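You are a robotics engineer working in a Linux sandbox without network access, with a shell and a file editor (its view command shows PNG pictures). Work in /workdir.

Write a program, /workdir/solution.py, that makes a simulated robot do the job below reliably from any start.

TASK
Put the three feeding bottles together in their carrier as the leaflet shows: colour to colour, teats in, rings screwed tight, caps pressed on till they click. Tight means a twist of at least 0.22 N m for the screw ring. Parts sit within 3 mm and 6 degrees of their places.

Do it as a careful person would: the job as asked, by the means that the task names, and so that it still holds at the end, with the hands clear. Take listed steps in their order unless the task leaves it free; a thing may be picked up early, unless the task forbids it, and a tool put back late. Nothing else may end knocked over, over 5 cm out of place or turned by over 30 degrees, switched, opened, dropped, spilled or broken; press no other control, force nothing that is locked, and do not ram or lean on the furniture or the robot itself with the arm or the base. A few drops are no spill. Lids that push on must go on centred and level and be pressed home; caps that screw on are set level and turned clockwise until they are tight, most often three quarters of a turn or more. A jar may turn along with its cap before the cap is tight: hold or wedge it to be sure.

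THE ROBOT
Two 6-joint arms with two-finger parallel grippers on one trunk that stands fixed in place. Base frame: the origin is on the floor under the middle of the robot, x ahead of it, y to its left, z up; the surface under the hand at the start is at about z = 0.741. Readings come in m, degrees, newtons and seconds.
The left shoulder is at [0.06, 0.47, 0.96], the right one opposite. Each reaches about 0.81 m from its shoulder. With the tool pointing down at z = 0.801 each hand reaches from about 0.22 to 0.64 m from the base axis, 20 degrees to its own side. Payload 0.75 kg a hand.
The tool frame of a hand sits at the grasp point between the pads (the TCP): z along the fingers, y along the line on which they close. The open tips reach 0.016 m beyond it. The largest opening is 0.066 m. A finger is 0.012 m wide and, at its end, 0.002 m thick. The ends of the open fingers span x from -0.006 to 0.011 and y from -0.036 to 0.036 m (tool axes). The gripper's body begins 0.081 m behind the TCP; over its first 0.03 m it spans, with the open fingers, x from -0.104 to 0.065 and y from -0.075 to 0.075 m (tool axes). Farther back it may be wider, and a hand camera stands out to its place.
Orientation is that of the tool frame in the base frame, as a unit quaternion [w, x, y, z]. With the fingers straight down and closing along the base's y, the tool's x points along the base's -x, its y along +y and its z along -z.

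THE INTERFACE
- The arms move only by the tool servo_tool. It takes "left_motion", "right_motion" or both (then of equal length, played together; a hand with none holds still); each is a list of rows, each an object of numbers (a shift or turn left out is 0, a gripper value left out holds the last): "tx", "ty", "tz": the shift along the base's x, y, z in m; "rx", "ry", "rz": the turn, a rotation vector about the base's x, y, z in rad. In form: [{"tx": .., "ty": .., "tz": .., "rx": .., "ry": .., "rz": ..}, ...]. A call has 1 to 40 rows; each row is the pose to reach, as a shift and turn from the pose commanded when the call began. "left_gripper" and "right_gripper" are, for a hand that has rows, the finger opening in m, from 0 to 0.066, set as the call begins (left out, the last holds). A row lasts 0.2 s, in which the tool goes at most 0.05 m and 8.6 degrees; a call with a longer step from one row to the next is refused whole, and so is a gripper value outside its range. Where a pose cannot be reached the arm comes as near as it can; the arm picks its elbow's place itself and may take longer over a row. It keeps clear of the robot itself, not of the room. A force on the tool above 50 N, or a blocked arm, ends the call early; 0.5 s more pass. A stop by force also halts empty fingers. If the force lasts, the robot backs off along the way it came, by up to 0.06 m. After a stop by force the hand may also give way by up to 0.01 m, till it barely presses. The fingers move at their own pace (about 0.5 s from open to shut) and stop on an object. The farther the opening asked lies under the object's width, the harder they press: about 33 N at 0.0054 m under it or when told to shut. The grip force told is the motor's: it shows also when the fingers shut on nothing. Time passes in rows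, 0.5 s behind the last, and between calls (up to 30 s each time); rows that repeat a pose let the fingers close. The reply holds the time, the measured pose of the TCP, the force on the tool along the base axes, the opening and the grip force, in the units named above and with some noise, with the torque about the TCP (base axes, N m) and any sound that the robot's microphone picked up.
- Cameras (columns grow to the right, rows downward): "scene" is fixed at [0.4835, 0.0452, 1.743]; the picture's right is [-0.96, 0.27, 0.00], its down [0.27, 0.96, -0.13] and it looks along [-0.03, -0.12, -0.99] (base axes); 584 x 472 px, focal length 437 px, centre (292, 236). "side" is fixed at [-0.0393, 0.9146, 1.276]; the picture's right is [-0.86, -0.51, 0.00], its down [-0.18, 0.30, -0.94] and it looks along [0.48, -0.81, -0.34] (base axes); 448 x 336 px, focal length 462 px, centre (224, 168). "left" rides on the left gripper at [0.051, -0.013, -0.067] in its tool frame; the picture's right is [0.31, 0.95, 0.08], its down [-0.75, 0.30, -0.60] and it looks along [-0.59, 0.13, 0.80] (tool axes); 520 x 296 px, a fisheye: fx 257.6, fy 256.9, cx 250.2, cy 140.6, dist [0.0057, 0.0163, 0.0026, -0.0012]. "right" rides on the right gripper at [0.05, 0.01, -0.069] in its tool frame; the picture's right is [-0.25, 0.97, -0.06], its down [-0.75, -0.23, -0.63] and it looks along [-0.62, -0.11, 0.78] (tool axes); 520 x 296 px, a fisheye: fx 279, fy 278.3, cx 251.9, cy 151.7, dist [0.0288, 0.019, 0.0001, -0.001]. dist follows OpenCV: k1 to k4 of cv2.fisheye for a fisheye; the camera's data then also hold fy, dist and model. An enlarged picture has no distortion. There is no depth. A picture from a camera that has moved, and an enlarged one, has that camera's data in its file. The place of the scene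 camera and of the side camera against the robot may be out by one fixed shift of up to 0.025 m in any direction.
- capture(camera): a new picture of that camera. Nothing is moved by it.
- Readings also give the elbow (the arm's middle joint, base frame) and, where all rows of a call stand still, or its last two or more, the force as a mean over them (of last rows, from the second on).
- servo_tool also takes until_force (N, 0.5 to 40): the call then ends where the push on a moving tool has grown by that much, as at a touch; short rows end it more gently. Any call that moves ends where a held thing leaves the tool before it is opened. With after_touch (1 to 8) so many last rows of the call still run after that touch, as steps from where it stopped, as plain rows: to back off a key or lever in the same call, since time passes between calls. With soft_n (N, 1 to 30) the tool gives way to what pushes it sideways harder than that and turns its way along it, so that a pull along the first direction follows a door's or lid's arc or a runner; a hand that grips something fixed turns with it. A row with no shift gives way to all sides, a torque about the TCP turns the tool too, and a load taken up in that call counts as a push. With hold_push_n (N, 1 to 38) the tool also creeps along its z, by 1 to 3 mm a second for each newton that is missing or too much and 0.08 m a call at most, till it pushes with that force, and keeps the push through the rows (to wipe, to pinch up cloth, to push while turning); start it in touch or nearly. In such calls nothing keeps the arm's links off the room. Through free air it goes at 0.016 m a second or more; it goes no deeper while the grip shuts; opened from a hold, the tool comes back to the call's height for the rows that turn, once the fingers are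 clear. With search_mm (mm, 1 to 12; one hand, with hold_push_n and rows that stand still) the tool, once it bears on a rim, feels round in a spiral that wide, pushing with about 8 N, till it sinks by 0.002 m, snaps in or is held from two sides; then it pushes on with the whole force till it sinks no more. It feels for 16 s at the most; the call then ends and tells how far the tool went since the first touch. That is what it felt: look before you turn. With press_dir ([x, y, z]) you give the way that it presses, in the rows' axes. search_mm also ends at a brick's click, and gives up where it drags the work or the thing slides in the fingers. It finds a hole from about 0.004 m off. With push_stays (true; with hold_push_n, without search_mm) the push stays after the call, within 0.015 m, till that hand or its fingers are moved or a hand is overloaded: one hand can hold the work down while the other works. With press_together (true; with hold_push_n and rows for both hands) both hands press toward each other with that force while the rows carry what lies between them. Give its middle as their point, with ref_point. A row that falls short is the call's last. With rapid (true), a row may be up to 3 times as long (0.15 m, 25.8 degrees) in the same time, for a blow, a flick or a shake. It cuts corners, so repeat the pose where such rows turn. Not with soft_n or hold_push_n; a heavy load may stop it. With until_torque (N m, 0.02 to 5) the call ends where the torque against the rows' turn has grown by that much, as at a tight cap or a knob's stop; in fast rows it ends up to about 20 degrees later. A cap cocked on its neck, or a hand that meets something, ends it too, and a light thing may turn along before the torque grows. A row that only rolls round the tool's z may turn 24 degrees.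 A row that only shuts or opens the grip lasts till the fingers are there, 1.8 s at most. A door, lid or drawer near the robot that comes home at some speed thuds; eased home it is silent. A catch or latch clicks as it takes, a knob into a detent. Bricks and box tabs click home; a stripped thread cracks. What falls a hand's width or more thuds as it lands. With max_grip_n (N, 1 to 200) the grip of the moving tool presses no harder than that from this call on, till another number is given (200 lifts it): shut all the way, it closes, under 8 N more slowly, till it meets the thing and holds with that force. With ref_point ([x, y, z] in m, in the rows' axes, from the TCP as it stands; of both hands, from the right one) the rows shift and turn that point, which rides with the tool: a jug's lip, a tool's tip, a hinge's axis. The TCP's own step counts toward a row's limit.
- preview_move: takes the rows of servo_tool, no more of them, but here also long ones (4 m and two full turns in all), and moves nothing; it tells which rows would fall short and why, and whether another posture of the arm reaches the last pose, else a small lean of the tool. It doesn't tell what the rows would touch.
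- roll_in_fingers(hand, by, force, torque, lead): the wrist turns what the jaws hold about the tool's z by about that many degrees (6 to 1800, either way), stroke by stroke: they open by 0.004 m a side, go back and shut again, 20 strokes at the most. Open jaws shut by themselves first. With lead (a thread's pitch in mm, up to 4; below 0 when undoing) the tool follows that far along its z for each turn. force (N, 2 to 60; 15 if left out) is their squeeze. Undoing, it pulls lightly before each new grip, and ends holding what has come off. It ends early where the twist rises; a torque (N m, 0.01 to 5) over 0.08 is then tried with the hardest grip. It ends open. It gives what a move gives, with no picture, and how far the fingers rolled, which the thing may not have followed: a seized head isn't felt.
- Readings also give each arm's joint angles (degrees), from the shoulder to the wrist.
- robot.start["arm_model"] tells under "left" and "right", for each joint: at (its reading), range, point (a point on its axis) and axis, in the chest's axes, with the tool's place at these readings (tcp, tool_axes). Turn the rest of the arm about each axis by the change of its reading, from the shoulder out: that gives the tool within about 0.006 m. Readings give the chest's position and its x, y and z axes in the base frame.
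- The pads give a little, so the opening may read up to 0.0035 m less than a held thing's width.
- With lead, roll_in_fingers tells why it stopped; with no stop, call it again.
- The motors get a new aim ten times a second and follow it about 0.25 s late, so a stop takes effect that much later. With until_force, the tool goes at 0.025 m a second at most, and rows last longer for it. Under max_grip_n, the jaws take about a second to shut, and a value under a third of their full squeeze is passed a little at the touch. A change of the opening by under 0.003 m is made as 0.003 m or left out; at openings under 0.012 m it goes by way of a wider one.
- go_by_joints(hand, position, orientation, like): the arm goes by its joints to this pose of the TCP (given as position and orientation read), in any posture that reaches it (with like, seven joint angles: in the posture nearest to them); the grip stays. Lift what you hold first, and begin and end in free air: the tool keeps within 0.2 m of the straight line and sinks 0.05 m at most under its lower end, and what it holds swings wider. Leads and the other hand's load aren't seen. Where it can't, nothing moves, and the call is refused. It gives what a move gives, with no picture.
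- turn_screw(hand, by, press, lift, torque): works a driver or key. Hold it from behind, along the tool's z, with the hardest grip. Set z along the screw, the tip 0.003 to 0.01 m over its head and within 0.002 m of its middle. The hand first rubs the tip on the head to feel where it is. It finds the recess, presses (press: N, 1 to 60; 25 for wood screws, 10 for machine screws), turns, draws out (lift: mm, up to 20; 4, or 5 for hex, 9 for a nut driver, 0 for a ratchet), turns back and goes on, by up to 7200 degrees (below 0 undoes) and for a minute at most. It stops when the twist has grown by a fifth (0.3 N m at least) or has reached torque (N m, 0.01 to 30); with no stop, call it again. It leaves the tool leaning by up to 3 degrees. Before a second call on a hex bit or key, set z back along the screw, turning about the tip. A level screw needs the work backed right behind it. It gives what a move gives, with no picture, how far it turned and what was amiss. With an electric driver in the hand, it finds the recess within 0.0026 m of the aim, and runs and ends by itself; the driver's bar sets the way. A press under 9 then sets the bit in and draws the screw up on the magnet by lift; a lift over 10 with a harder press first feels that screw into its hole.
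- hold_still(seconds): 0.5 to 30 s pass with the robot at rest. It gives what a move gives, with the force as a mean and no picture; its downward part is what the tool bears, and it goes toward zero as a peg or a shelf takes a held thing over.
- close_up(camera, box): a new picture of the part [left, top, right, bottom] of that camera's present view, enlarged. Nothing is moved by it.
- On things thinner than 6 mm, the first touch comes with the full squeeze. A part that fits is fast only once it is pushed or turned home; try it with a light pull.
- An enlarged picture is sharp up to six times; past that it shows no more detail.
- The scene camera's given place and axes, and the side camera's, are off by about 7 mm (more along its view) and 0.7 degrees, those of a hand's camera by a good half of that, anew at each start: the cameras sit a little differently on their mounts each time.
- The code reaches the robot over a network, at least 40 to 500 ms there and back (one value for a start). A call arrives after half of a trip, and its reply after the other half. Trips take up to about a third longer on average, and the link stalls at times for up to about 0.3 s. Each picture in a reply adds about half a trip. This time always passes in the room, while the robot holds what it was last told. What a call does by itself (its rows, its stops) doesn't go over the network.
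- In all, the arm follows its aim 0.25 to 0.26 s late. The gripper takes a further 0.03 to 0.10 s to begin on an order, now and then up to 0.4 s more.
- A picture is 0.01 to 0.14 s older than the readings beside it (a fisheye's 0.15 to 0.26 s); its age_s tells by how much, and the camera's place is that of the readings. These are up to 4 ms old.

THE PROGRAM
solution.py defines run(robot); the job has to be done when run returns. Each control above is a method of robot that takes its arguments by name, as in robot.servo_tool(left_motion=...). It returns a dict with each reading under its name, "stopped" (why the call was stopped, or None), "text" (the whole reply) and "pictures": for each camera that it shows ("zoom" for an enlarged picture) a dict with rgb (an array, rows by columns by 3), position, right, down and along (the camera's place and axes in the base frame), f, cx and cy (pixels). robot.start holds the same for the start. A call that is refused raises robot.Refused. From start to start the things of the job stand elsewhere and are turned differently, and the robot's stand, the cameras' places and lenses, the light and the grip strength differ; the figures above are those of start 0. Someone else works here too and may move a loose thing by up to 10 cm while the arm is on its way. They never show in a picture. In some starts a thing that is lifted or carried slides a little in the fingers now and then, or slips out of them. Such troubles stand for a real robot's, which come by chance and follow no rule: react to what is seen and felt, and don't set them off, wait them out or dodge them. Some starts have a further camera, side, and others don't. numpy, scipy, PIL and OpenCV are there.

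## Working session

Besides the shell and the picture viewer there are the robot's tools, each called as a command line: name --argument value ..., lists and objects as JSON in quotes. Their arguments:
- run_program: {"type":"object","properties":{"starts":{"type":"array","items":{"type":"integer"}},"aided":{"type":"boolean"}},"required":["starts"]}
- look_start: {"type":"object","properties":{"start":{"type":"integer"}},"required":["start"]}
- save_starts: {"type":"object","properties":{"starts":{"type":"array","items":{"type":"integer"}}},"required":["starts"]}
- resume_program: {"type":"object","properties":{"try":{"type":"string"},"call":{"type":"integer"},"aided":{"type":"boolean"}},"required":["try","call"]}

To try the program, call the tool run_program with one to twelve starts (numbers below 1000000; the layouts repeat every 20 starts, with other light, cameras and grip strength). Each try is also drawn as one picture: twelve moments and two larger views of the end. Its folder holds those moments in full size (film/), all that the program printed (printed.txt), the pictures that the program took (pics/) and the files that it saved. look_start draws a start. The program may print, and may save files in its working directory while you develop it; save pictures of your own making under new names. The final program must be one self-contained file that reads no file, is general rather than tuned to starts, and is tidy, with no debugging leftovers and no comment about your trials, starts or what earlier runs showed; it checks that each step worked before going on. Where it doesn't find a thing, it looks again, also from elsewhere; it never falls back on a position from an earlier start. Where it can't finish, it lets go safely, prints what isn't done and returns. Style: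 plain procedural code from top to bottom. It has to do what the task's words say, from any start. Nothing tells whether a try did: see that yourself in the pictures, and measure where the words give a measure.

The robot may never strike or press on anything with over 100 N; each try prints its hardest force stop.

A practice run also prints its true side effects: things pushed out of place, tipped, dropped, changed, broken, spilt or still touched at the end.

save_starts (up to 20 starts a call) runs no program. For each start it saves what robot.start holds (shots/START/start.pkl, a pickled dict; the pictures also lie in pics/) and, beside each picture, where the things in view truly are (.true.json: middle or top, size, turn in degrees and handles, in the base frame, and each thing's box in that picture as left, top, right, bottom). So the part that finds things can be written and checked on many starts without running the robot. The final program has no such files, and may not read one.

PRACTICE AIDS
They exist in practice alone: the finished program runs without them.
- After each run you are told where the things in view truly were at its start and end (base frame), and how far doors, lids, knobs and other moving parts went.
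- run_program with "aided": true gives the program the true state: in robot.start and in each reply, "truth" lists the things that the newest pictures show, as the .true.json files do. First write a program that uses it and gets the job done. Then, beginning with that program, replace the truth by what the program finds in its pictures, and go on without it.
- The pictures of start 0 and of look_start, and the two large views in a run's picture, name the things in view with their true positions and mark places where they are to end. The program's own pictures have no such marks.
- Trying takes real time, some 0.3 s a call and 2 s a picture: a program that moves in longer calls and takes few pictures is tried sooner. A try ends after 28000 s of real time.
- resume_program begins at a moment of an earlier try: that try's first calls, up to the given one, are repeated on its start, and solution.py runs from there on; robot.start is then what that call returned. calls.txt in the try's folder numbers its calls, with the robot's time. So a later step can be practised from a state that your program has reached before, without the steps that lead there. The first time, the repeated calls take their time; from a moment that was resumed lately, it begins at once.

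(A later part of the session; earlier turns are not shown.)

```bash
cd /workdir && cat src/p1* src/p2* src/p3*
```

```text
"""Puts three feeding bottles together in their carrier: bottles, teats, screw rings, caps.

Poses are 4 x 4 matrices in the table's frame: the base's axes, with heights counted from the table top.
Where the arms and cameras truly stand in that frame is measured from the pictures.
"""

from itertools import permutations, product
from types import SimpleNamespace as Record

import cv2
import numpy as np
from numpy.linalg import inv, norm
from scipy.spatial.transform import Rotation

X, Y, Z = np.eye(3)
MM = 0.001
DEG = np.pi / 180
ROUGH_BASE = -0.741 * Z

# The joints: how far each trails its command, how well the force reading tells that, and its sag per m of reach.
JOINTS = [0, 1, 3, 4, 5, 6]
JOINT_LAG = np.array([0.14, 0.78, 0.38, 0.13, 0.18, 0.19]) * DEG
JOINT_LAG_DOUBT = np.array([0.4, 0.35, 0.25, 0.2, 0.2, 0.5]) * DEG
JOINT_REVERSAL = np.array([0.04, 0.12, 0.1, 0.1, 0.1, 0.1]) * DEG
JOINT_SAG = np.array([0.0, -2.4, -0.7, 0.0, 0.0, 0.0]) * DEG
FREE_STIFFNESS = np.array([80.0, 90.0, 90.0, 40.0, 40.0, 15.0])
LOADED_STIFFNESS = np.array([300.0, 330.0, 550.0, 100.0, 100.0, 15.0])

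# Where the fingertips bear on a thing, in the tool's frame.
PAD = np.array([3, 0, 13]) * MM


class Setback(Exception):
    """A step didn't work; its text tells what was seen or felt."""


# ---------------------------------------------------------------- poses

def shift(offset):
    """The pose (or poses) that shifts by the offset."""
    offset = np.asarray(offset, float)
    pose = np.tile(np.eye(4), offset.shape[:-1] + (1, 1))
    pose[..., :3, 3] = offset
    return pose


def turn(axis, angle=1.0):
    """The pose (or poses) that turns by the rotation vector axis * angle."""
    vector = np.asarray(angle, float)[..., None] * axis
    pose = shift(np.zeros(vector.shape))
    pose[..., :3, :3] = Rotation.from_rotvec(vector.reshape(-1, 3)).as_matrix().reshape(vector.shape + (3,))
    return pose


def twist(values):
    """The pose (or poses) from a shift, a rotation vector and, where given, stretches along x, y and z."""
    pose = shift(values[..., :3]) @ turn(values[..., 3:6])
    pose[..., :values.shape[-1] - 6] *= 1 + values[..., None, 6:]
    return pose


def unstretched(pose):
    return pose / np.r_[norm(pose[:3, :3], axis=0), 1]


def untwist(pose):
    return np.concatenate([pose[..., :3, 3], Rotation.from_matrix(pose[..., :3, :3]).as_rotvec()], -1)


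def apply(pose, points):
    """Points (n x 3) as moved by a pose, or by each of several poses."""
    return points @ np.swapaxes(pose[..., :3, :3], -1, -2) + pose[..., None, :3, 3]


def raised(pose, height):
    return shift(height * Z) @ pose


def lean(pose):
    """The angle between a pose's z axis and the vertical."""
    return np.arccos(np.clip(pose[..., 2, 2], -1, 1))


def bearing(vector):
    return np.arctan2(vector[..., 1], vector[..., 0])


def on_the_table(pose):
    return shift(pose[:3, 3] * [1, 1, 0]) @ turn(Z, bearing(pose[:3, 0]))


def dot(first, second):
    return np.einsum("...i,...i", first, second)


def unit(vectors):
    return vectors / norm(vectors, axis=-1, keepdims=True)


def grid(*values):
    """Every combination of the values, as one flat array for each argument."""
    return [axis.ravel() for axis in np.meshgrid(*values, indexing="ij")]


# ---------------------------------------------------------------- arms

def read_pose(reading, side):
    pose = shift(reading[side + "_position"])
    pose[:3, :3] = Rotation.from_quat(np.roll(reading[side + "_orientation"], -1)).as_matrix()
    return pose


def told_camera_pose(picture):
    pose = shift(picture["position"])
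    axes = np.column_stack([picture["right"], picture["down"], picture["along"]])
    pose[:3, :3] = Rotation.from_matrix(axes).as_matrix()
    return pose


def make_arm(start, side):
    """An arm's measures. Its errors are: six joint offsets, the base's shift, the camera's shift and turn."""
    model = start["arm_model"][side]
    _, shoulder, elbow, _, wrist, _ = np.array(model["point"])[JOINTS]
    upper = elbow - shoulder
    outward = turn(Z, bearing(wrist - shoulder))[:3, 0]
    return Record(
        side=side, shoulder=shoulder + start["chest position"],
        upper=norm(upper), fore=norm(wrist - elbow), hand=norm(model["tcp"] - wrist),
        crook=np.arctan2(upper @ outward, upper[2]) - model["at"][1] * DEG,
        limits=np.array(model["range"])[JOINTS] * DEG,
        mount=inv(read_pose(start, side)) @ told_camera_pose(start["pictures"][side]),
        errors=None, mounted=False, lagging=np.zeros(6), lead=np.zeros(6), held=None, hold=None)


def forward(arm, joints):
    q = np.moveaxis(joints, -1, 0)
    return (shift(arm.shoulder) @ turn(Z, q[0]) @ turn(Y, q[1] + arm.crook) @ shift(arm.upper * Z)
            @ turn(Y, q[2] - arm.crook) @ shift(arm.fore * Z)
            @ turn(Z, q[3]) @ turn(Y, q[4]) @ turn(Z, q[5]) @ shift(arm.hand * Z))


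def backward(arm, pose):
    wrist = pose[..., :3, 3] - arm.hand * pose[..., :3, 2] - arm.shoulder
    cosine = ((wrist ** 2).sum(-1) - arm.upper ** 2 - arm.fore ** 2) / (2 * arm.upper * arm.fore)
    bend = np.arccos(np.clip(cosine, -1, np.cos(6 * DEG)))
    pitch = (np.arctan2(norm(wrist[..., :2], axis=-1), wrist[..., 2])
             - np.arctan2(arm.fore * np.sin(bend), arm.upper + arm.fore * np.cos(bend)))
    rest = inv(turn(Z, bearing(wrist)) @ turn(Y, pitch + bend)) @ pose
    return np.stack([bearing(wrist), pitch - arm.crook, bend + arm.crook, bearing(rest[..., :3, 2]),
                     lean(rest), np.arctan2(rest[..., 2, 1], -rest[..., 2, 0])], -1)


def true_pose(arm, joints):
    """Where the tool truly is at these joint readings."""
    return shift(ROUGH_BASE + arm.errors[6:9]) @ forward(arm, joints + arm.errors[:6])


def joints_for(arm, pose):
    """The joint readings at which the tool truly has this pose."""
    return backward(arm, shift(-ROUGH_BASE - arm.errors[6:9]) @ pose) - arm.errors[:6]


def joints_now(job, arm):
    return backward(arm, read_pose(job.reading, arm.side))


def tool_now(job, arm):
    return true_pose(arm, joints_now(job, arm))


def gap_now(job, arm):
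    return job.reading[arm.side + "_finger_gap"]


def strain(arm, pose):
    """How awkward a tool pose is: 0 when easy, 1 with the arm nearly straight, infinite out of reach."""
    joints = joints_for(arm, pose)
    bend = joints[..., 2] - arm.crook
    within = ((joints > arm.limits[:, 0] + 3 * DEG) & (joints < arm.limits[:, 1] - 3 * DEG)).all(-1)
    usable = within & (bend > 22 * DEG) & (bend < 152 * DEG) & (joints[..., 4] > 15 * DEG)
    return np.where(usable, np.clip((62 * DEG - bend) / (40 * DEG), 0, 1) ** 2, np.inf)


# ---------------------------------------------------------------- moving

def servo(job, arm, steps, gap=None, **options):
    """One servo_tool call; each step is a shift and a rotation vector from the commanded pose."""
    names = ("tx", "ty", "tz", "rx", "ry", "rz")
    options[arm.side + "_motion"] = [dict(zip(names, map(float, step))) for step in steps]
    if gap is not None:
        options[arm.side + "_gripper"] = float(gap)
    job.reading = job.robot.servo_tool(**options)
    job.sounds += job.reading.get("heard") or ""
    if arm.held:
        pose = tool_now(job, arm) @ arm.hold
        arm.held.pose = on_the_table(pose) if arm.held is job.carrier else pose
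    return job.reading


def lead_under(arm, joints, point, wrench):
    """How far the joints' command is ahead of them when they bear a force and torque at a point of the tool."""
    poses = forward(arm, joints + 1e-5 * np.eye(7, 6)) @ shift(point)
    lead = -(steps_from(poses[6], poses[:6]) / 1e-5) @ wrench / FREE_STIFFNESS
    free = np.clip(lead, -1.5 * JOINT_LAG, 1.5 * JOINT_LAG)
    return free + (lead - free) * FREE_STIFFNESS / LOADED_STIFFNESS


def command_lead(job, arm, joints):
    """How far the joints' command is ahead of them now, from their last movement and the motors' torque."""
    force = job.reading.get(arm.side + "_mean force", job.reading[arm.side + "_wrist_force"])
    felt = lead_under(arm, joints, -arm.hand * Z, np.concatenate([force, job.reading[arm.side + "_torque"]]))
    return np.clip(arm.lead, felt - JOINT_LAG_DOUBT, felt + JOINT_LAG_DOUBT)


def steps_from(origin, poses):
    """Shifts and rotation vectors, in base axes, that lead from one pose to others."""
    steps = untwist(poses @ inv(origin))
    steps[..., :3] = poses[..., :3, 3] - origin[..., :3, 3]
    return steps


def path_through(arm, corners, pace):
    """Tool poses along straight lines through the corners, one a row, easing in and out."""
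    corners = np.array(corners)
    joints = joints_for(arm, corners)
    legs = steps_from(corners[:-1], corners[1:])
    swing = np.maximum(norm(legs[:, 3:], axis=1), abs(np.diff(joints[:, 5])))
    marks = np.cumsum(np.r_[0, np.maximum(norm(legs[:, :3], axis=1), 0.28 * swing) + 1e-6])
    way = [marks[-1]]
    while way[0] > 0:
        way.insert(0, way[0] - min(pace, 1 * MM + 1.2 * (marks[-1] - way[0]), 8 * MM + 0.5 * way[0]))
    between = np.column_stack([np.interp(way[1:], marks, column) for column in np.c_[joints, corners[:, :3, 3]].T])
    path = true_pose(arm, between[:, :6])
    path[:, :3, 3] = between[:, 6:]
    return path


def move(job, arm, goals, pace=0.04, push=0.0, **options):
    """Takes the tool through the goals, leading each joint by its lag. False if the move was stopped."""
    joints = joints_now(job, arm)
    commands = [joints + command_lead(job, arm, joints)]
    pushing = lead_under(arm, joints, PAD, np.r_[push * Z, 0, 0, 0])
    for target in joints_for(arm, path_through(arm, [true_pose(arm, joints), *goals], pace)):
        arm.lagging = np.clip(arm.lagging + (target - joints) / JOINT_REVERSAL, -1, 1)
        joints = target
        arm.lead = np.where(abs(pushing) > JOINT_LAG, pushing, arm.lagging * JOINT_LAG)
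        command = target + arm.lead
        step = steps_from(forward(arm, commands[-1]), forward(arm, command))
        rows = int(max(norm(step[:3]) / 0.047, norm(step[3:]) / (8.3 * DEG))) + 1
        commands.extend(np.linspace(commands[-1], command, rows + 1)[1:])
    commands = np.array(commands + commands[-1:])
    wrists = (forward(arm, commands) @ shift(-arm.hand * Z))[:, :2, 3] - arm.shoulder[:2]
    poses = forward(arm, commands + np.outer(norm(wrists, axis=1), JOINT_SAG))
    for first in range(0, len(poses) - 1, 40):
        if servo(job, arm, steps_from(poses[first], poses[first + 1:first + 41]), **options)["stopped"]:
            arm.lagging = arm.lead = np.zeros(6)
            return False
    return True


def go(job, arm, goals, pace=0.04, **options):
    """A move that has to run to its end."""
    if not move(job, arm, goals, pace, **options):
        raise Setback(f"the {arm.side} arm was stopped: {job.reading['stopped']}")


def relax(job, arm):
    """Takes the strain out of an arm that is in touch with something, so that it won't spring when it lets go."""
    joints = joints_now(job, arm)
    servo(job, arm, [steps_from(forward(arm, joints + command_lead(job, arm, joints)), forward(arm, joints))])
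    arm.lagging = arm.lead = np.zeros(6)


def set_gap(job, arm, gap, force=200):
    servo(job, arm, np.zeros((1, 6)), gap, max_grip_n=force)


# ---------------------------------------------------------------- shapes

COLOURS = ("pink", "blue", "green")
LIGHT = X
TINTS = {"pink": np.array([0, 1.0, -0.09]), "blue": np.array([0, -0.14, -0.99]),
         "green": np.array([0, -0.74, 0.67]), "yellow": np.array([0, 0.14, 0.99]),
         "brown": np.array([0, 0.45, 0.89]), "white": np.zeros(3)}
POCKET_PITCH = 78.1


def loop(height, half, corner=None, stretch=0.0):
    """Points round a level circle, or round a square (stretched along x) with round corners; given in mm."""
    corner = half if corner is None else corner
    outward = turn(Z, np.arange(3.75, 360, 7.5) * DEG)[:, :3, 0]
    return (np.sign(outward) * [half - corner + stretch, half - corner, 0] + corner * outward + height * Z) * MM


def make_shape(profile, contrast, marks=(), stretch=0.0, cut_off=False):
    """A body from its loops, bottom to top. A contrast tells how much lighter and how much more of its own
    colour the inside of an edge is; a mark is a further loop that shows, with its contrast and any other tint."""
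    here = np.array([loop(*row, stretch=stretch) for row in profile])
    there = np.roll(here, -1, 1)
    walls = np.cross(there[1:] - here[:-1], here[1:] - there[:-1])
    lid = np.broadcast_to(Z, here[:1].shape)
    faces = np.concatenate([-lid, walls, walls[-1:] if cut_off else lid])
    starts, ends, lefts, rights = (np.concatenate(pair).reshape(-1, 3) for pair in (
        (here, here[:-1]), (there, here[1:]), (faces[1:], np.roll(walls, 1, 1)), (faces[:-1], walls)))
    heights, halves, corners = np.array([(row[0], row[1], row[-1]) for row in profile]).T * MM
    dense = np.vstack([*np.linspace(starts, ends, 30), *(mark[0] for mark in marks)])
    skin = dense[np.unique(np.round(dense / (6 * MM)), axis=0, return_index=True)[1]]
    return Record(heights=heights, halves=halves, corners=corners, stretch=stretch * MM, height=heights[-1],
                  radius=norm(starts[:, :2], axis=1).max(), angular=(corners < halves).any(),
                  skin=skin, starts=starts, ends=ends, lefts=lefts, rights=rights, contrast=contrast, marks=marks)


SHAPES = {
    "tray": make_shape([(0, 101.5, 9), (11.4, 101.5, 9), (11.5, 97.5, 5)], (-0.7, 0.5), stretch=23.5),
    "carrier": make_shape(
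        [(0, 42.3, 14.6), (34.7, 42.3, 14.6), (36, 41, 13.3)], (0.5, 0), stretch=77.4,
        marks=[(loop(36, half, 0.565 * half) + (place - 1) * POCKET_PITCH * MM * X, (0, 0), sign * TINTS[colour])
               for place, colour in enumerate(COLOURS) for half, sign in ((33.8, 1.8), (28.7, -1.8))]),
    "bottle": make_shape(
        [(0, 23.4, 12.5), (3, 26, 14), (70.6, 26, 14), (76, 24.7, 15), (81, 21.9, 19), (84, 20), (97, 20)], (0.5, 0.5),
        marks=[(loop(97, 20), (1, 0), 0), (loop(97, 16.9), (-1, 0), 0),
               (loop(30, 26, 14), (0, 1.5), 0), (loop(40, 26, 14), (0, -1.5), 0)]),
    "teat": make_shape(
        [(0, 14.2), (6.6, 15.2), (6.7, 19.9), (8.6, 19.9), (8.7, 15.9), (13, 15.9), (19, 14.3), (24, 10.6), (27, 5.7),
         (34, 5.7), (37, 6), (40.5, 4.5), (42, 2)], (0.5, 0.8)),
    "ring": make_shape(
        [(0, 25.6), (14, 25.6), (15, 24.4), (15.1, 21.8), (20, 21.8), (21, 20.5)], (0.1, 1),
        marks=[(loop(21, 16.2), (-1, 0), 0)]),
    "cap": make_shape(
        [(0, 24.7), (19, 24.3), (29.8, 21), (36, 12.9), (38, 1.5)], (0.3, 0.7),
        marks=[(loop(7.1, 24.7), (0.5, -1.5), 0)]),
    "finger": make_shape([(0, 1, 0.2), (97, 17.6, 0.2)], (-1, 0), stretch=2),
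    "fingertip": make_shape([(0, 1, 0.05), (35, 7, 0.05)], (-1, 0), stretch=2, cut_off=True),
}


def make_thing(kind, colour, pose, pocket=None):
    """A part belongs in or over the pocket of some colour, and is aboard once it has been let go there."""
    return Record(identity=object(), kind=kind, colour=colour, shape=SHAPES[kind], pose=pose,
                  pocket=pocket, tumbled=False, aboard=False, turned=0.0, twists=[0.0], done=False)


def name_of(thing):
    return f"{thing.pocket} {thing.kind}" if thing.pocket else thing.kind


def resting(job, thing, attitudes):
    """The poses in which a thing, in these attitudes, just touches the table."""
    return shift(-job.size * apply(attitudes, thing.shape.starts).min(-2) * Z) @ attitudes


def set_poses(things, poses):
    for thing, pose in zip(things, poses):
        thing.pose = pose


def point_of(job, thing, height):
    """The point of a thing's axis at this height of its shape."""
    return thing.pose[:3, 3] + job.size * height * thing.pose[:3, 2]


def middle_of(job, thing):
    return point_of(job, thing, thing.shape.height / 2)


def distance_to_thing(job, thing, points):
    """About how far points are outside a thing; below zero inside it."""
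    shape = thing.shape
    x, y, z = np.moveaxis(apply(inv(thing.pose), points), -1, 0) / job.size
    corner = np.interp(z, shape.heights, shape.corners)
    flat = np.interp(z, shape.heights, shape.halves) - corner
    sideways = np.hypot(np.maximum(abs(x) - flat - shape.stretch, 0), np.maximum(abs(y) - flat, 0)) - corner
    return job.size * np.maximum(sideways, np.maximum(-z, z - shape.height))


def fingers(job, tool, gap, kind="finger"):
    """A hand's two fingers as things; their poses skew the shape into a finger's wedge."""
    wedges = [[[1.615, 0, -0.076, 3.4 * MM], [0, -1, 0.2685 * side, (gap / 2 + MM) * side],
               [0, 0, -1, 15.6 * MM], [0, 0, 0, 1]] for side in (1, -1)]
    return [make_thing(kind, "white", tool @ wedge / [job.size, job.size, job.size, 1]) for wedge in wedges]


# ---------------------------------------------------------------- pictures

def make_view(job, picture, arm=None):
    rgb = picture["rgb"].astype(np.float32) / 255
    view = Record(
        rgb=rgb, lab=cv2.cvtColor(rgb, cv2.COLOR_RGB2Lab), extent=np.array(rgb.shape[1::-1]),
        focus=np.array([picture["f"], picture.get("fy", picture["f"])]),
        centre=np.array([picture["cx"], picture["cy"]]) - 0.5, bend=picture.get("dist"),
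        told=told_camera_pose(picture), arm=arm, slack=np.zeros(6), sightings=[])
    if arm:
        view.joints, view.gap = joints_now(job, arm), gap_now(job, arm)
    view.pose = camera_pose(job, view)
    return view


def camera_in_tool(arm):
    return twist(arm.errors[9:]) @ arm.mount


def camera_pose(job, view):
    if view.arm:
        return true_pose(view.arm, view.joints) @ camera_in_tool(view.arm) @ twist(view.slack)
    return shift(ROUGH_BASE + job.scene_errors[:3] + view.told[:3, 3]) @ turn(job.scene_errors[3:]) \
        @ shift(-view.told[:3, 3]) @ view.told


def hand_view(job, arm):
    arm.last_view = make_view(job, job.robot.capture(camera=arm.side)["pictures"][arm.side], arm)
    return arm.last_view


def pixels(view, points, pose=np.eye(4)):
    """Where points, moved by the pose or by each of several poses, lie in the picture."""
    local = apply(inv(view.pose) @ pose, points)
    if view.bend is None:
        gain = 1 / local[..., 2]
    else:
        aside = np.hypot(local[..., 0], local[..., 1]) + 1e-12
        angle = np.arctan2(aside, local[..., 2])
        gain = angle * np.polyval([*view.bend[::-1], 1], np.minimum(angle ** 2, 2.5)) / aside
    return view.centre + view.focus * gain[..., None] * local[..., :2]


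def in_picture(view, spots):
    return ((spots > 3) & (spots < view.extent - 4)).all(-1)


def sample(image, spots):
    """An image's values at rows of pixel positions."""
    return cv2.remap(image, spots.astype(np.float32), None, cv2.INTER_LINEAR, borderMode=cv2.BORDER_REPLICATE)


def unblocked(job, points, rays, things):
    """Which of the rays from the points pass all the things."""
    free = np.ones(len(points), bool)
    for thing in things:
        reach = job.size * np.hypot(thing.shape.radius, thing.shape.height / 2) + 2 * MM
        towards = middle_of(job, thing) - points
        along = dot(towards, rays)
        near = free & (along + reach > 2 * MM) & (dot(towards, towards) - along ** 2 < reach ** 2)
        if near.any():
            way = np.geomspace(np.maximum(along[near] - reach, 1.5 * MM), along[near] + reach, 24)
            distances = distance_to_thing(job, thing, points[near] + way[..., None] * rays[near])
            free[near] = distances.min(0) > (1 * MM if thing.kind == "finger" else -0.7 * MM)
    return free


def outline(job, view, thing, things, count=100):
    """Evenly spread points of the edges that a thing shows, with the direction to their inside in the picture."""
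    shape = thing.shape
    towards = (inv(thing.pose) @ view.pose)[:3, 3] / job.size - shape.starts
    left, right = (towards * shape.lefts).sum(1) > 0, (towards * shape.rights).sum(1) > 0
    pieces = [(shape.starts[left > right], shape.ends[left > right], shape.contrast, 0),
              (shape.ends[right > left], shape.starts[right > left], shape.contrast, 0)]
    pieces += [(points, np.roll(points, -1, 0), contrast, tint) for points, contrast, tint in shape.marks]
    starts, ends, contrasts = np.concatenate([
        np.broadcast_arrays(first, second, light * LIGHT + own * TINTS[thing.colour] + tint)
        for first, second, (light, own), tint in pieces], 1)
    spans = pixels(view, job.size * ends, thing.pose) - pixels(view, job.size * starts, thing.pose)
    lengths = norm(spans, axis=1) + 1e-9
    places = np.interp((np.arange(count) + 0.5) / count, np.r_[0, np.cumsum(lengths)] / lengths.sum(),
                       np.arange(len(lengths) + 1))
    edge = places.astype(int)
    points = starts[edge] + (places - edge)[:, None] * (ends - starts)[edge]
    marked = edge >= (left != right).sum()
    placed = apply(thing.pose, job.size * points)
    rays = unit(view.pose[:3, 3] - placed)
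    distinct = marked | unblocked(job, placed, -rays, [thing])
    seen = distinct & in_picture(view, pixels(view, placed))
    seen[seen] = unblocked(job, placed[seen], rays[seen], things)
    inward = spans[:, ::-1] * [1, -1] / lengths[:, None]
    return Record(thing=thing, points=points[seen], inward=inward[edge[seen]], contrasts=contrasts[edge[seen]],
                  marked=marked[seen], share=seen.sum() / max(distinct.sum(), 1), spacing=lengths.sum() / count)


# ---------------------------------------------------------------- fitting shapes to pictures

# Shares of an outline that lie on the picture's edges.
FAIR_SUPPORT, SURE_SUPPORT, GOOD_SUPPORT = 0.35, 0.5, 0.6
GROWTH = np.repeat([[0], [0], [1]], 3, axis=0)


def edge_strength(steps, contrasts):
    """How much colour steps across an edge look like the contrast expected there."""
    return np.maximum(dot(steps, contrasts.astype(np.float32)) + 0.55 * np.sqrt(dot(steps, steps)), 0)


def slopes_of(view, width):
    """The picture's colour steps to the right and downward, blurred to this width."""
    blurred = cv2.GaussianBlur(view.lab, (0, 0), width)
    return [cv2.Sobel(blurred, -1, *order, scale=0.3 * width) for order in ((1, 0), (0, 1))]


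def likeness(job, view, line, poses, slopes):
    """For each pose, the sum over an outline's points of how clear an edge (0 to 1) runs along there."""
    spots = pixels(view, job.size * line.points, poses)
    rightward, downward = (sample(slope, spots) for slope in slopes)
    right, down = line.inward.T[..., None].astype(np.float32)
    across, along = rightward * right + downward * down, rightward * down - downward * right
    strength = edge_strength(across, line.contrasts)
    clarity = strength / (strength + 12) * dot(across, across) / (dot(across, across) + 4 * dot(along, along) + 1e-6)
    return np.where(in_picture(view, spots), clarity, 0.2).sum(-1)


def find_edges(job, view, line, reach):
    """Notes the picture's edge next to each point of an outline, how clear it is, and how many points lie on one."""
    spots = pixels(view, job.size * line.points, line.thing.pose)
    offsets = np.arange(-reach - 1.5, reach + 1.6, 0.5)
    across = spots[:, None] + offsets[:, None] * line.inward[:, None]
    along = line.inward[:, None, ::-1] * [1, -1]
    colours = np.array([sample(view.lab, across + aside * along) for aside in (-1.5, 0, 1.5)])
    steps = (colours[:, :, 4:] + colours[:, :, 3:-1] - colours[:, :, 1:-3] - colours[:, :, :-4]).mean(0) / 3
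    strength = edge_strength(steps, line.contrasts[:, None])
    before, here, after, offsets = strength[:, :-2], strength[:, 1:-1], strength[:, 2:], offsets[3:-3]
    askew = norm(colours[2] - colours[0], axis=-1)[:, 3:-3] / 3 / (norm(steps, axis=-1)[:, 1:-1] + 1e-6)
    peaks = np.where((here > before) & (here >= after), here, 0)
    aligned = 1 / (1 + (np.minimum(askew, 9) / 0.4) ** 4)
    exact = offsets + (peaks > 0) * (before - after) / np.minimum(before + after - 2 * here, -1e-6) / 4
    best = np.arange(len(spots)), (peaks * aligned * np.exp(-(offsets / (0.7 * reach)) ** 2)).argmax(1)
    line.found = spots + exact[best][:, None] * line.inward
    line.clarity = aligned[best] * peaks[best] ** 2 / (peaks[best] ** 2 + 6)
    hits = line.clarity * np.exp(-(exact[best] / (2.5 * edge_doubt(view, line))) ** 2)
    line.support = np.prod([hits[part].mean() ** part.mean() for part in (line.marked, ~line.marked) if part.any()])


def edge_doubt(view, line):
    """By how many pixels a true edge may lie off the shape's outline."""
    return 0.45 + 0.25 * MM * view.focus[0] / norm(line.thing.pose[:3, 3] - view.pose[:3, 3])


def edge_flow(job, view, line, frame, spread):
    """How far an outline's points move inward in the picture for each of the spread's twists in a frame."""
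    nudged = frame @ twist(1e-5 * np.vstack([spread.T, 0 * spread.T[0]])) @ inv(frame) @ line.thing.pose
    spots = pixels(view, job.size * line.points, nudged)
    return dot(spots[:-1] - spots[-1], line.inward).T / 1e-5


def edge_misses(job, view, line, leeway):
    """How far inward the found edges lie from an outline, and what weight each deserves."""
    misses = ((line.found - pixels(view, job.size * line.points, line.thing.pose)) * line.inward).sum(1)
    doubt = edge_doubt(view, line)
    weights = line.clarity / (1 + (misses / (leeway * doubt)) ** 2) ** 2
    return misses, weights * min(line.spacing, 5) / 25 / doubt ** 2


def outlines(job, view, things, count):
    hiding = things + [other for other in job.things if other not in things]
    if view.arm and things[0].kind != "fingertip":
        hiding += fingers(job, view.pose @ inv(camera_in_tool(view.arm)), view.gap)
    lines = [outline(job, view, thing, hiding, count * (1 + len(thing.shape.marks) // 3)) for thing in things]
    return [line for line in lines if line.share > 0.12]


def shows(job, view, thing):
    return any(line.share > 0.2 for line in outlines(job, view, [thing], 40))


def fit(job, view, things, frame, spread):
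    """Moves the things together onto their edges in the picture and returns their outlines there.
    The spread's columns are the likely twists in the frame."""
    starts, unity = [inv(frame) @ thing.pose for thing in things], np.eye(len(spread.T))

    def put(amount):
        for thing, start in zip(things, starts):
            thing.pose = frame @ twist(spread @ amount) @ start

    lines = outlines(job, view, things, max(16, 48 // len(things)))
    if not lines:
        return []
    flow = np.vstack([edge_flow(job, view, line, frame, spread) for line in lines])
    stiffness = flow.T @ flow / len(flow)
    span, best = 1.5 * np.sqrt(np.trace(stiffness)), 0 * unity[:1]
    while span > 2:
        scatter = np.linalg.cholesky(inv(unity / 1.5 + stiffness / span ** 2))
        count = int(np.clip(40 * span, 200, 2000))
        jumps = job.chance.normal(size=(count, len(unity))) @ scatter.T
        tries = np.vstack([best, job.chance.choice(best, count) + jumps])
        slopes = slopes_of(view, np.clip(span / 5, 1.2, 6))
        motions = frame @ twist(tries @ spread.T) @ inv(frame)
        scores = sum(likeness(job, view, line, motions @ line.thing.pose, slopes) for line in lines)
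        best = tries[np.argsort(0.002 * (tries ** 2).sum(1) - scores / len(flow))[:8]]
        span = min(span / 2, 12)
    amount = best[0]
    put(amount)
    for reach in (5, 3):
        lines = outlines(job, view, things, 80)
        for line in lines:
            find_edges(job, view, line, reach)
            line.flow = edge_flow(job, view, line, frame @ twist(spread @ amount), spread)
        for leeway in (1.5 * reach, reach, 0.7 * reach):
            matrix, pull = unity.copy(), -amount
            for line in lines:
                misses, weights = edge_misses(job, view, line, leeway)
                matrix += line.flow.T * weights @ line.flow
                pull += line.flow.T * weights @ misses
            amount = amount + np.linalg.solve(matrix, pull)
            put(amount)
    for line in lines:
        find_edges(job, view, line, 3)
    return lines


def support_of(lines):
    """The share of the outlines' points that lie on edges of the picture."""
    return sum(line.support * len(line.points) for line in lines) / max(sum(len(line.points) for line in lines), 15)


def spread_of(doubt):
    return np.diag(doubt * np.repeat([MM, DEG, 0.01], 3)[:len(doubt)])


def refit(job, view, things, frame, *doubts):
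    """Fits things together within ever wider doubts (mm, degrees and percent of stretch, in the frame) until they
    fit well; a further fit has to be clearly better to count. Returns their support."""
    starts = poses = [thing.pose for thing in things]
    support = 0.1
    for doubt in doubts:
        set_poses(things, starts)
        lines = fit(job, view, things, frame, spread_of(doubt))
        note_fit(job, view, things, lines, frame, starts[0])  #D
        if support_of(lines) > support + 0.1:
            support, poses = support_of(lines), [thing.pose for thing in things]
        if support > GOOD_SUPPORT:
            break
    set_poses(things, poses)
    return support
```

```bash
cd /workdir && cat src/p4* src/p5*
```

```text
# ---------------------------------------------------------------- the table as the scene camera sees it

CELL = 5 * MM
CELLS = np.stack(np.meshgrid(np.arange(0, 1, CELL), np.arange(-1, 1, CELL), [0], indexing="ij"), -1)[:, :, 0]
STAND_EDGE = np.array([0.185, 0, 0.82])
TRAY_FLOOR = 4 * MM
PLAIN = {"teat": "yellow", "carrier": "white", "tray": "brown"}
ALL_ROUND = turn(Z, np.arange(0, 360, 15) * DEG)
STANDING = {"tray": turn(Z, np.arange(0, 180, 6) * DEG), "carrier": turn(Z, np.arange(0, 360, 8) * DEG),
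            "bottle": ALL_ROUND[:6:2], "teat": ALL_ROUND[:1], "ring": ALL_ROUND[:1], "cap": ALL_ROUND[:1]}
# The leans at which a part that has tumbled may come to rest.
TUMBLED_LEANS = {"bottle": [90], "teat": [50, 115], "ring": [90, 180], "cap": [91, 107, 175]}


def smoothed(mask, operation, diameter):
    disc = cv2.getStructuringElement(cv2.MORPH_ELLIPSE, (round(diameter / CELL) | 1,) * 2)
    return cv2.morphologyEx(mask.astype(np.uint8), operation, disc) > 0


def at_cells(layer, points):
    rows, columns, _ = np.moveaxis(np.round((points - CELLS[0, 0]) / CELL).astype(int), -1, 0)
    return layer[rows.clip(0, layer.shape[0] - 1), columns.clip(0, layer.shape[1] - 1)]


def patch_areas(mask):
    """For each cell of a mask, the area of the patch that it belongs to."""
    _, labels = cv2.connectedComponents(mask.astype(np.uint8))
    return mask * np.bincount(labels.ravel())[labels] * CELL ** 2


def distance_to_feet(job, things, points):
    """How far points, seen from above, are outside the nearest of some things that stand on the table."""
    return np.min([np.ones(points.shape[:-1]),
                   *(distance_to_thing(job, thing, points * [1, 1, 0] + 6 * MM * Z) for thing in things)], axis=0)


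def floor_at(job, points):
    return TRAY_FLOOR * (distance_to_feet(job, job.trays, points) < 0)


def missing(job, kind=None):
    return [thing for thing in [job.carrier, *job.parts] if thing not in job.things and kind in (None, thing.kind)]


def map_table(view):
    """What the cells of the table's plane show. Bare table is bluish, or part of the largest patch without edges."""
    spots = pixels(view, CELLS)
    seen = in_picture(view, spots) & (CELLS[..., 0] > STAND_EDGE[0])
    rgb = sample(cv2.GaussianBlur(view.rgb, (0, 0), 1), spots) * seen[..., None] + 0.02
    rgb /= np.median(rgb[rgb.min(-1) >= np.percentile(rgb.min(-1), 98)], axis=0)
    steps = cv2.morphologyEx(rgb, cv2.MORPH_GRADIENT, np.ones((3, 3))).max(-1)
    calm = patch_areas(smoothed(seen & (steps < 0.07), cv2.MORPH_OPEN, 0.03))
    coolness = np.log(rgb[..., 1] * rgb[..., 2] / rgb[..., 0] ** 2) * (rgb.max(-1) > 0.2)
    blue = smoothed(coolness > 0.35 * max(np.median(coolness[calm == calm.max()]), 0.2), cv2.MORPH_OPEN, 0.01)
    return Record(seen=seen, bare=patch_areas(blue | (calm == calm.max())) > 0.01, calm=calm > 0.01,
                  edges=steps > 0.1, pale=rgb.min(-1) > 0.55)


def mark_busy_cells(job, table):
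    """Adds to the map the leaflet's cells, and those that are worth a closer look."""
    known = distance_to_feet(job, job.trays + [job.carrier] * (job.carrier.pose is not None), CELLS) < 0.02
    beyond = smoothed(~table.bare & ~known, cv2.MORPH_OPEN, 0.13)
    table.leaflet = patch_areas(smoothed(beyond & table.pale & ~table.calm, cv2.MORPH_OPEN, 0.01)) > 0.01
    edges = smoothed(table.edges & ~smoothed(beyond, cv2.MORPH_DILATE, 0.05), cv2.MORPH_CLOSE, 0.04)
    table.busy = smoothed(smoothed(edges, cv2.MORPH_OPEN, 0.035) | known, cv2.MORPH_DILATE, 0.04) & table.seen
    for thing in missing(job):
        if thing.pose is not None:
            around = norm(CELLS - middle_of(job, thing) * [1, 1, 0], axis=-1) < 0.13
            table.busy |= around & table.seen & ~table.calm & ~table.leaflet


def off_centre(view, points):
    return abs(pixels(view, points) / view.extent - 0.5).max(-1)


def look_from_above(job):
    """Maps the table and finds the trays on it, in the scene camera's whole picture."""
    job.overview = view = make_view(job, job.robot.capture(camera="scene")["pictures"]["scene"])
    job.table = map_table(view)
    view.cells = CELLS[::2, ::2][(smoothed(job.table.bare, cv2.MORPH_CLOSE, 0.4) & ~job.table.bare)[::2, ::2]]
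    found = search(job, [view], "tray", 2, STANDING["tray"] / np.r_[3 * [job.size], 1], 0)
    job.trays = (found + [tray for tray in job.trays if not overlaps(job, tray, found)])[:2]
    mark_busy_cells(job, job.table)


def enlarged_views(job):
    """Enlarged views of the scene camera, which share the table's busy cells among them."""
    whole, cells, views = job.overview, CELLS[job.table.busy], []
    half = whole.extent / whole.extent.min() * min(0.2 * whole.focus[0] / whole.pose[2, 3], whole.extent.min() / 2)
    left = np.clip(pixels(whole, cells[::7]), 0.2 * half, whole.extent - 0.2 * half)
    while len(left) > 8 and len(views) < 6:
        middles = np.clip(left[::3], half, whole.extent - half)
        margins = (abs(left - middles[:, None]) / half).max(-1)
        best = np.argmax(np.clip(1 - (margins / 0.85) ** 4, 0, 1).sum(1))
        box = [int(side) for side in np.r_[middles[best] - half, middles[best] + half]]
        views.append(make_view(job, job.robot.close_up(camera="scene", box=box)["pictures"]["zoom"]))
        left = left[margins[best] > 0.85]
    margins = np.array([off_centre(view, cells) for view in views])
    for view, margin in zip(views, margins):
        view.cells = cells[margin <= np.minimum(margins.min(0), 0.5)]
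    return views


def any_attitude(kind):
    """All the ways in which a part may stand or lie."""
    return np.vstack([STANDING[kind], *(ALL_ROUND[::(24 if angle > 170 else 1 if kind == "bottle" else 2)]
                                        @ turn(Y, angle * DEG) for angle in TUMBLED_LEANS[kind])])


def likely_poses(job, view, kind, attitudes):
    """Scores a shape's outline, in each attitude, over the view's cells; gives the best pose of each patch."""
    eye, probe = view.pose[:3, 3], make_thing(kind, PLAIN.get(kind, "white"), None)
    slopes = slopes_of(view, max(probe.shape.radius / 35, 2 * MM) * view.focus[0] / eye[2])
    patches = np.floor(view.cells / max(0.045, probe.shape.radius)) @ [1, 1000, 0]
    for patch, probe.pose in product(np.unique(patches), resting(job, probe, attitudes)):
        middle = middle_of(job, probe)
        cells = view.cells[patches == patch]
        places = cells + (eye - cells) * middle[2] / eye[2] - middle
        poses = shift(places + np.outer(floor_at(job, places + middle) * (kind != "tray"), Z)) @ probe.pose
        probe.pose = poses[len(poses) // 2]
        line = outline(job, view, probe, [probe], 32 + 8 * len(probe.shape.marks))
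        if line.share > 0.4:
            scores = likeness(job, view, line, poses, slopes) / len(line.points)
            yield Record(score=scores.max(), pose=poses[scores.argmax()], view=view)


def overlaps(job, thing, others):
    return sum(distance_to_thing(job, other, middle_of(job, thing)[None])[0] < 8 * MM for other in others)


def try_guess(job, view, probe, size_doubt):
    """Fits a guess, which also tells how much larger than thought the thing is. A tray keeps its own measures."""
    tray = probe.kind == "tray"
    frame = shift(middle_of(job, probe) * [1, 1, 0]) @ turn(Z, bearing(probe.pose[:3, 0]))
    spread = np.c_[spread_of([3, 3, 0, 0, 0, 10, 3 * tray, 3 * tray, 0]), size_doubt * GROWTH]
    lines = fit(job, view, [probe], frame, spread)
    probe.view, probe.support = view, sum(line.support * min(1, line.share / 0.6) for line in lines)
    probe.larger = norm(probe.pose[:3, 2])
    probe.pose = probe.pose if tray else unstretched(probe.pose)


def search(job, views, kind, count, attitudes, size_doubt=0.012):
    """Looks all over the views for so many things of one kind."""
    guesses = [guess for view in views for guess in likely_poses(job, view, kind, attitudes)]
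    taken, tried, found = job.things * (kind != "tray"), [], []
    for guess in sorted(guesses, key=lambda guess: -guess.score):
        probe = make_thing(kind, PLAIN.get(kind, "white"), guess.pose)
        certain = [other for other in tried if other.support > SURE_SUPPORT + 0.2]
        if len(certain) == count or len(tried) == 15 * count:
            break
        if not overlaps(job, probe, taken + certain) and overlaps(job, probe, tried) < 3:
            try_guess(job, guess.view, probe, size_doubt)
            tried.append(probe)
    for probe in sorted(tried, key=lambda probe: -probe.support):
        probe.ok = not overlaps(job, probe, found)  #D
        if len(found) < count and probe.support > SURE_SUPPORT and not overlaps(job, probe, found):
            found.append(probe)
    print('  ', kind, ' '.join('%.2f#%d' % (p.support, tried.index(p)) for p in found), 'next %.2f' % max([p.support for p in tried if p.ok and not any(p is f for f in found)] + [0]), end='')  #D
    return found


def colour_match(job, thing, colour):
    """How much of this colour a thing shows in the view in which it was found."""
    spots = pixels(thing.view, job.size * thing.shape.skin * [0.85, 0.85, 1], thing.pose)
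    return np.median(sample(thing.view.lab, spots[None])[0], axis=0) @ TINTS[colour]


def find_missing(job, views, kind, attitudes):
    """Searches for the missing things of one kind, tells them apart by colour and adds them to the job's things."""
    wanted = missing(job, kind)
    found = search(job, views, kind, len(wanted), attitudes) if wanted else []
    order = max(permutations(wanted, len(found)), key=lambda order: sum(
        colour_match(job, probe, thing.colour) for probe, thing in zip(found, order)))
    set_poses(order, [probe.pose for probe in found])
    job.things += order


# ---------------------------------------------------------------- calibration

ARM_DOUBTS = np.r_[np.array([1, 1, 1, 2.5, 2.5, 2.5]) * DEG, np.array([6, 6, 10]) * MM,
                   np.repeat([0.3 * MM, 0.25 * DEG], 3)]
SCENE_DOUBTS = np.repeat([15 * MM, 0.6 * DEG], 3)
SLACK_DOUBTS = np.repeat([0.4 * MM, 0.12 * DEG], 3)


def camera_flow(job, view, frame):
    """How a view's camera shifts and turns, in a frame, with each of the job's errors and with its own slack."""
    columns = []
    for errors in (job.errors, view.slack):
        for index in range(len(errors)):
            errors[index] += 1e-5
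            columns.append(inv(frame) @ camera_pose(job, view) @ inv(view.pose) @ frame)
            errors[index] -= 1e-5
    return untwist(np.array(columns)).T / 1e-5


def note_sightings(job, view, reach):
    lines = outlines(job, view, job.things, 60)
    for line in lines:
        find_edges(job, view, line, reach)
    view.sightings = [line for line in lines if line.support > 0.3 and line.share > 0.25]


def adjust(job, views):
    """Least squares over all views for the errors of arms and cameras, the things' places and their size."""
    things = list({id(line.thing): line.thing for view in views for line in view.sightings}.values())
    first_thing = len(job.errors) + 6 * len(views)
    doubts = np.r_[ARM_DOUBTS, ARM_DOUBTS, SCENE_DOUBTS, np.tile(SLACK_DOUBTS, len(views)),
                   np.full(3 * len(things) + 1, 0.1)]
    for leeway in (12, 6, 3, 2):
        values = np.concatenate([job.errors, *(view.slack for view in views), np.zeros(3 * len(things) + 1)])
        matrix, pull = np.diag(doubts ** -2), -values / doubts ** 2
        for number, view in enumerate(views):
            for line in view.sightings:
                links = np.zeros((7, len(doubts)))
                links[:6, np.r_[:len(job.errors), len(job.errors) + 6 * number + np.arange(6)]] = -view.flow
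                column = first_thing + 3 * things.index(line.thing)
                links[:2, column:column + 2] = np.eye(2)
                links[:6, column + 2] = np.r_[np.cross(line.thing.pose[:3, 3], Z), Z] * line.thing.shape.angular
                links[6, -1] = 1
                flow = np.c_[edge_flow(job, view, line, np.eye(4), np.eye(6)),
                             edge_flow(job, view, line, line.thing.pose, GROWTH)]
                misses, weights = edge_misses(job, view, line, leeway)
                matrix += links.T @ (flow.T * weights @ flow) @ links
                pull += links.T @ (flow.T * weights @ misses)
        job.covariance = inv(matrix)
        change, slacks, places, (growth,) = np.split(job.covariance @ pull, [len(job.errors), first_thing, -1])
        job.errors += change
        job.size += growth
        for view, slack in zip(views, slacks.reshape(-1, 6)):
            view.slack += slack
            view.pose = camera_pose(job, view)
        for thing, (x, y, angle) in zip(things, places.reshape(-1, 3)):
            thing.pose = shift([x, y, 0]) @ thing.pose @ turn(Z, angle)


def mount_camera(job, view):
    """Corrects where a hand's camera sits by where it shows the fingertips; tells whether it found them."""
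    tips = fingers(job, view.pose @ inv(view.arm.mount), view.gap, "fingertip")
    expected = tips[0].pose
    lines = fit(job, view, tips, view.pose, spread_of([3, 3, 6, 0.3, 0.3, 0.3]))
    print('<%.2f>' % min(line.support for line in lines), end='')  #D
    found = sum(line.support > 0.75 for line in lines) == 2
    if found:
        view.arm.mount = view.arm.mount @ inv(view.pose) @ expected @ inv(tips[0].pose) @ view.pose
    return found


def register(job, view):
    """Lines a hand's view up with all the things, within what is still in doubt; tells whether that worked."""
    frame = view.pose = camera_pose(job, view)
    count = len(job.errors)
    flow = (camera_flow(job, view, frame) - camera_flow(job, job.overview, frame))[:, :count]
    spread = np.linalg.cholesky(flow @ job.covariance[:count, :count] @ flow.T + np.diag(3 * SLACK_DOUBTS) ** 2)
    places = [thing.pose for thing in job.things]
    lines = fit(job, view, job.things, frame, spread)
    view.slack = untwist(inv(frame) @ places[0] @ inv(job.things[0].pose) @ frame)
    set_poses(job.things, places)
    view.pose = camera_pose(job, view)
    view.flow = camera_flow(job, view, np.eye(4))
    note_sightings(job, view, 4)
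    print('[%d/%d %.0f]' % (len(view.sightings), sum(line.share > 0.25 for line in lines), norm(view.slack[:3] + np.cross(view.slack[3:], .2 * Z)) * 1000), end='')  #D
    return len(view.sightings) >= max(1, 0.6 * sum(line.share > 0.25 for line in lines))
```

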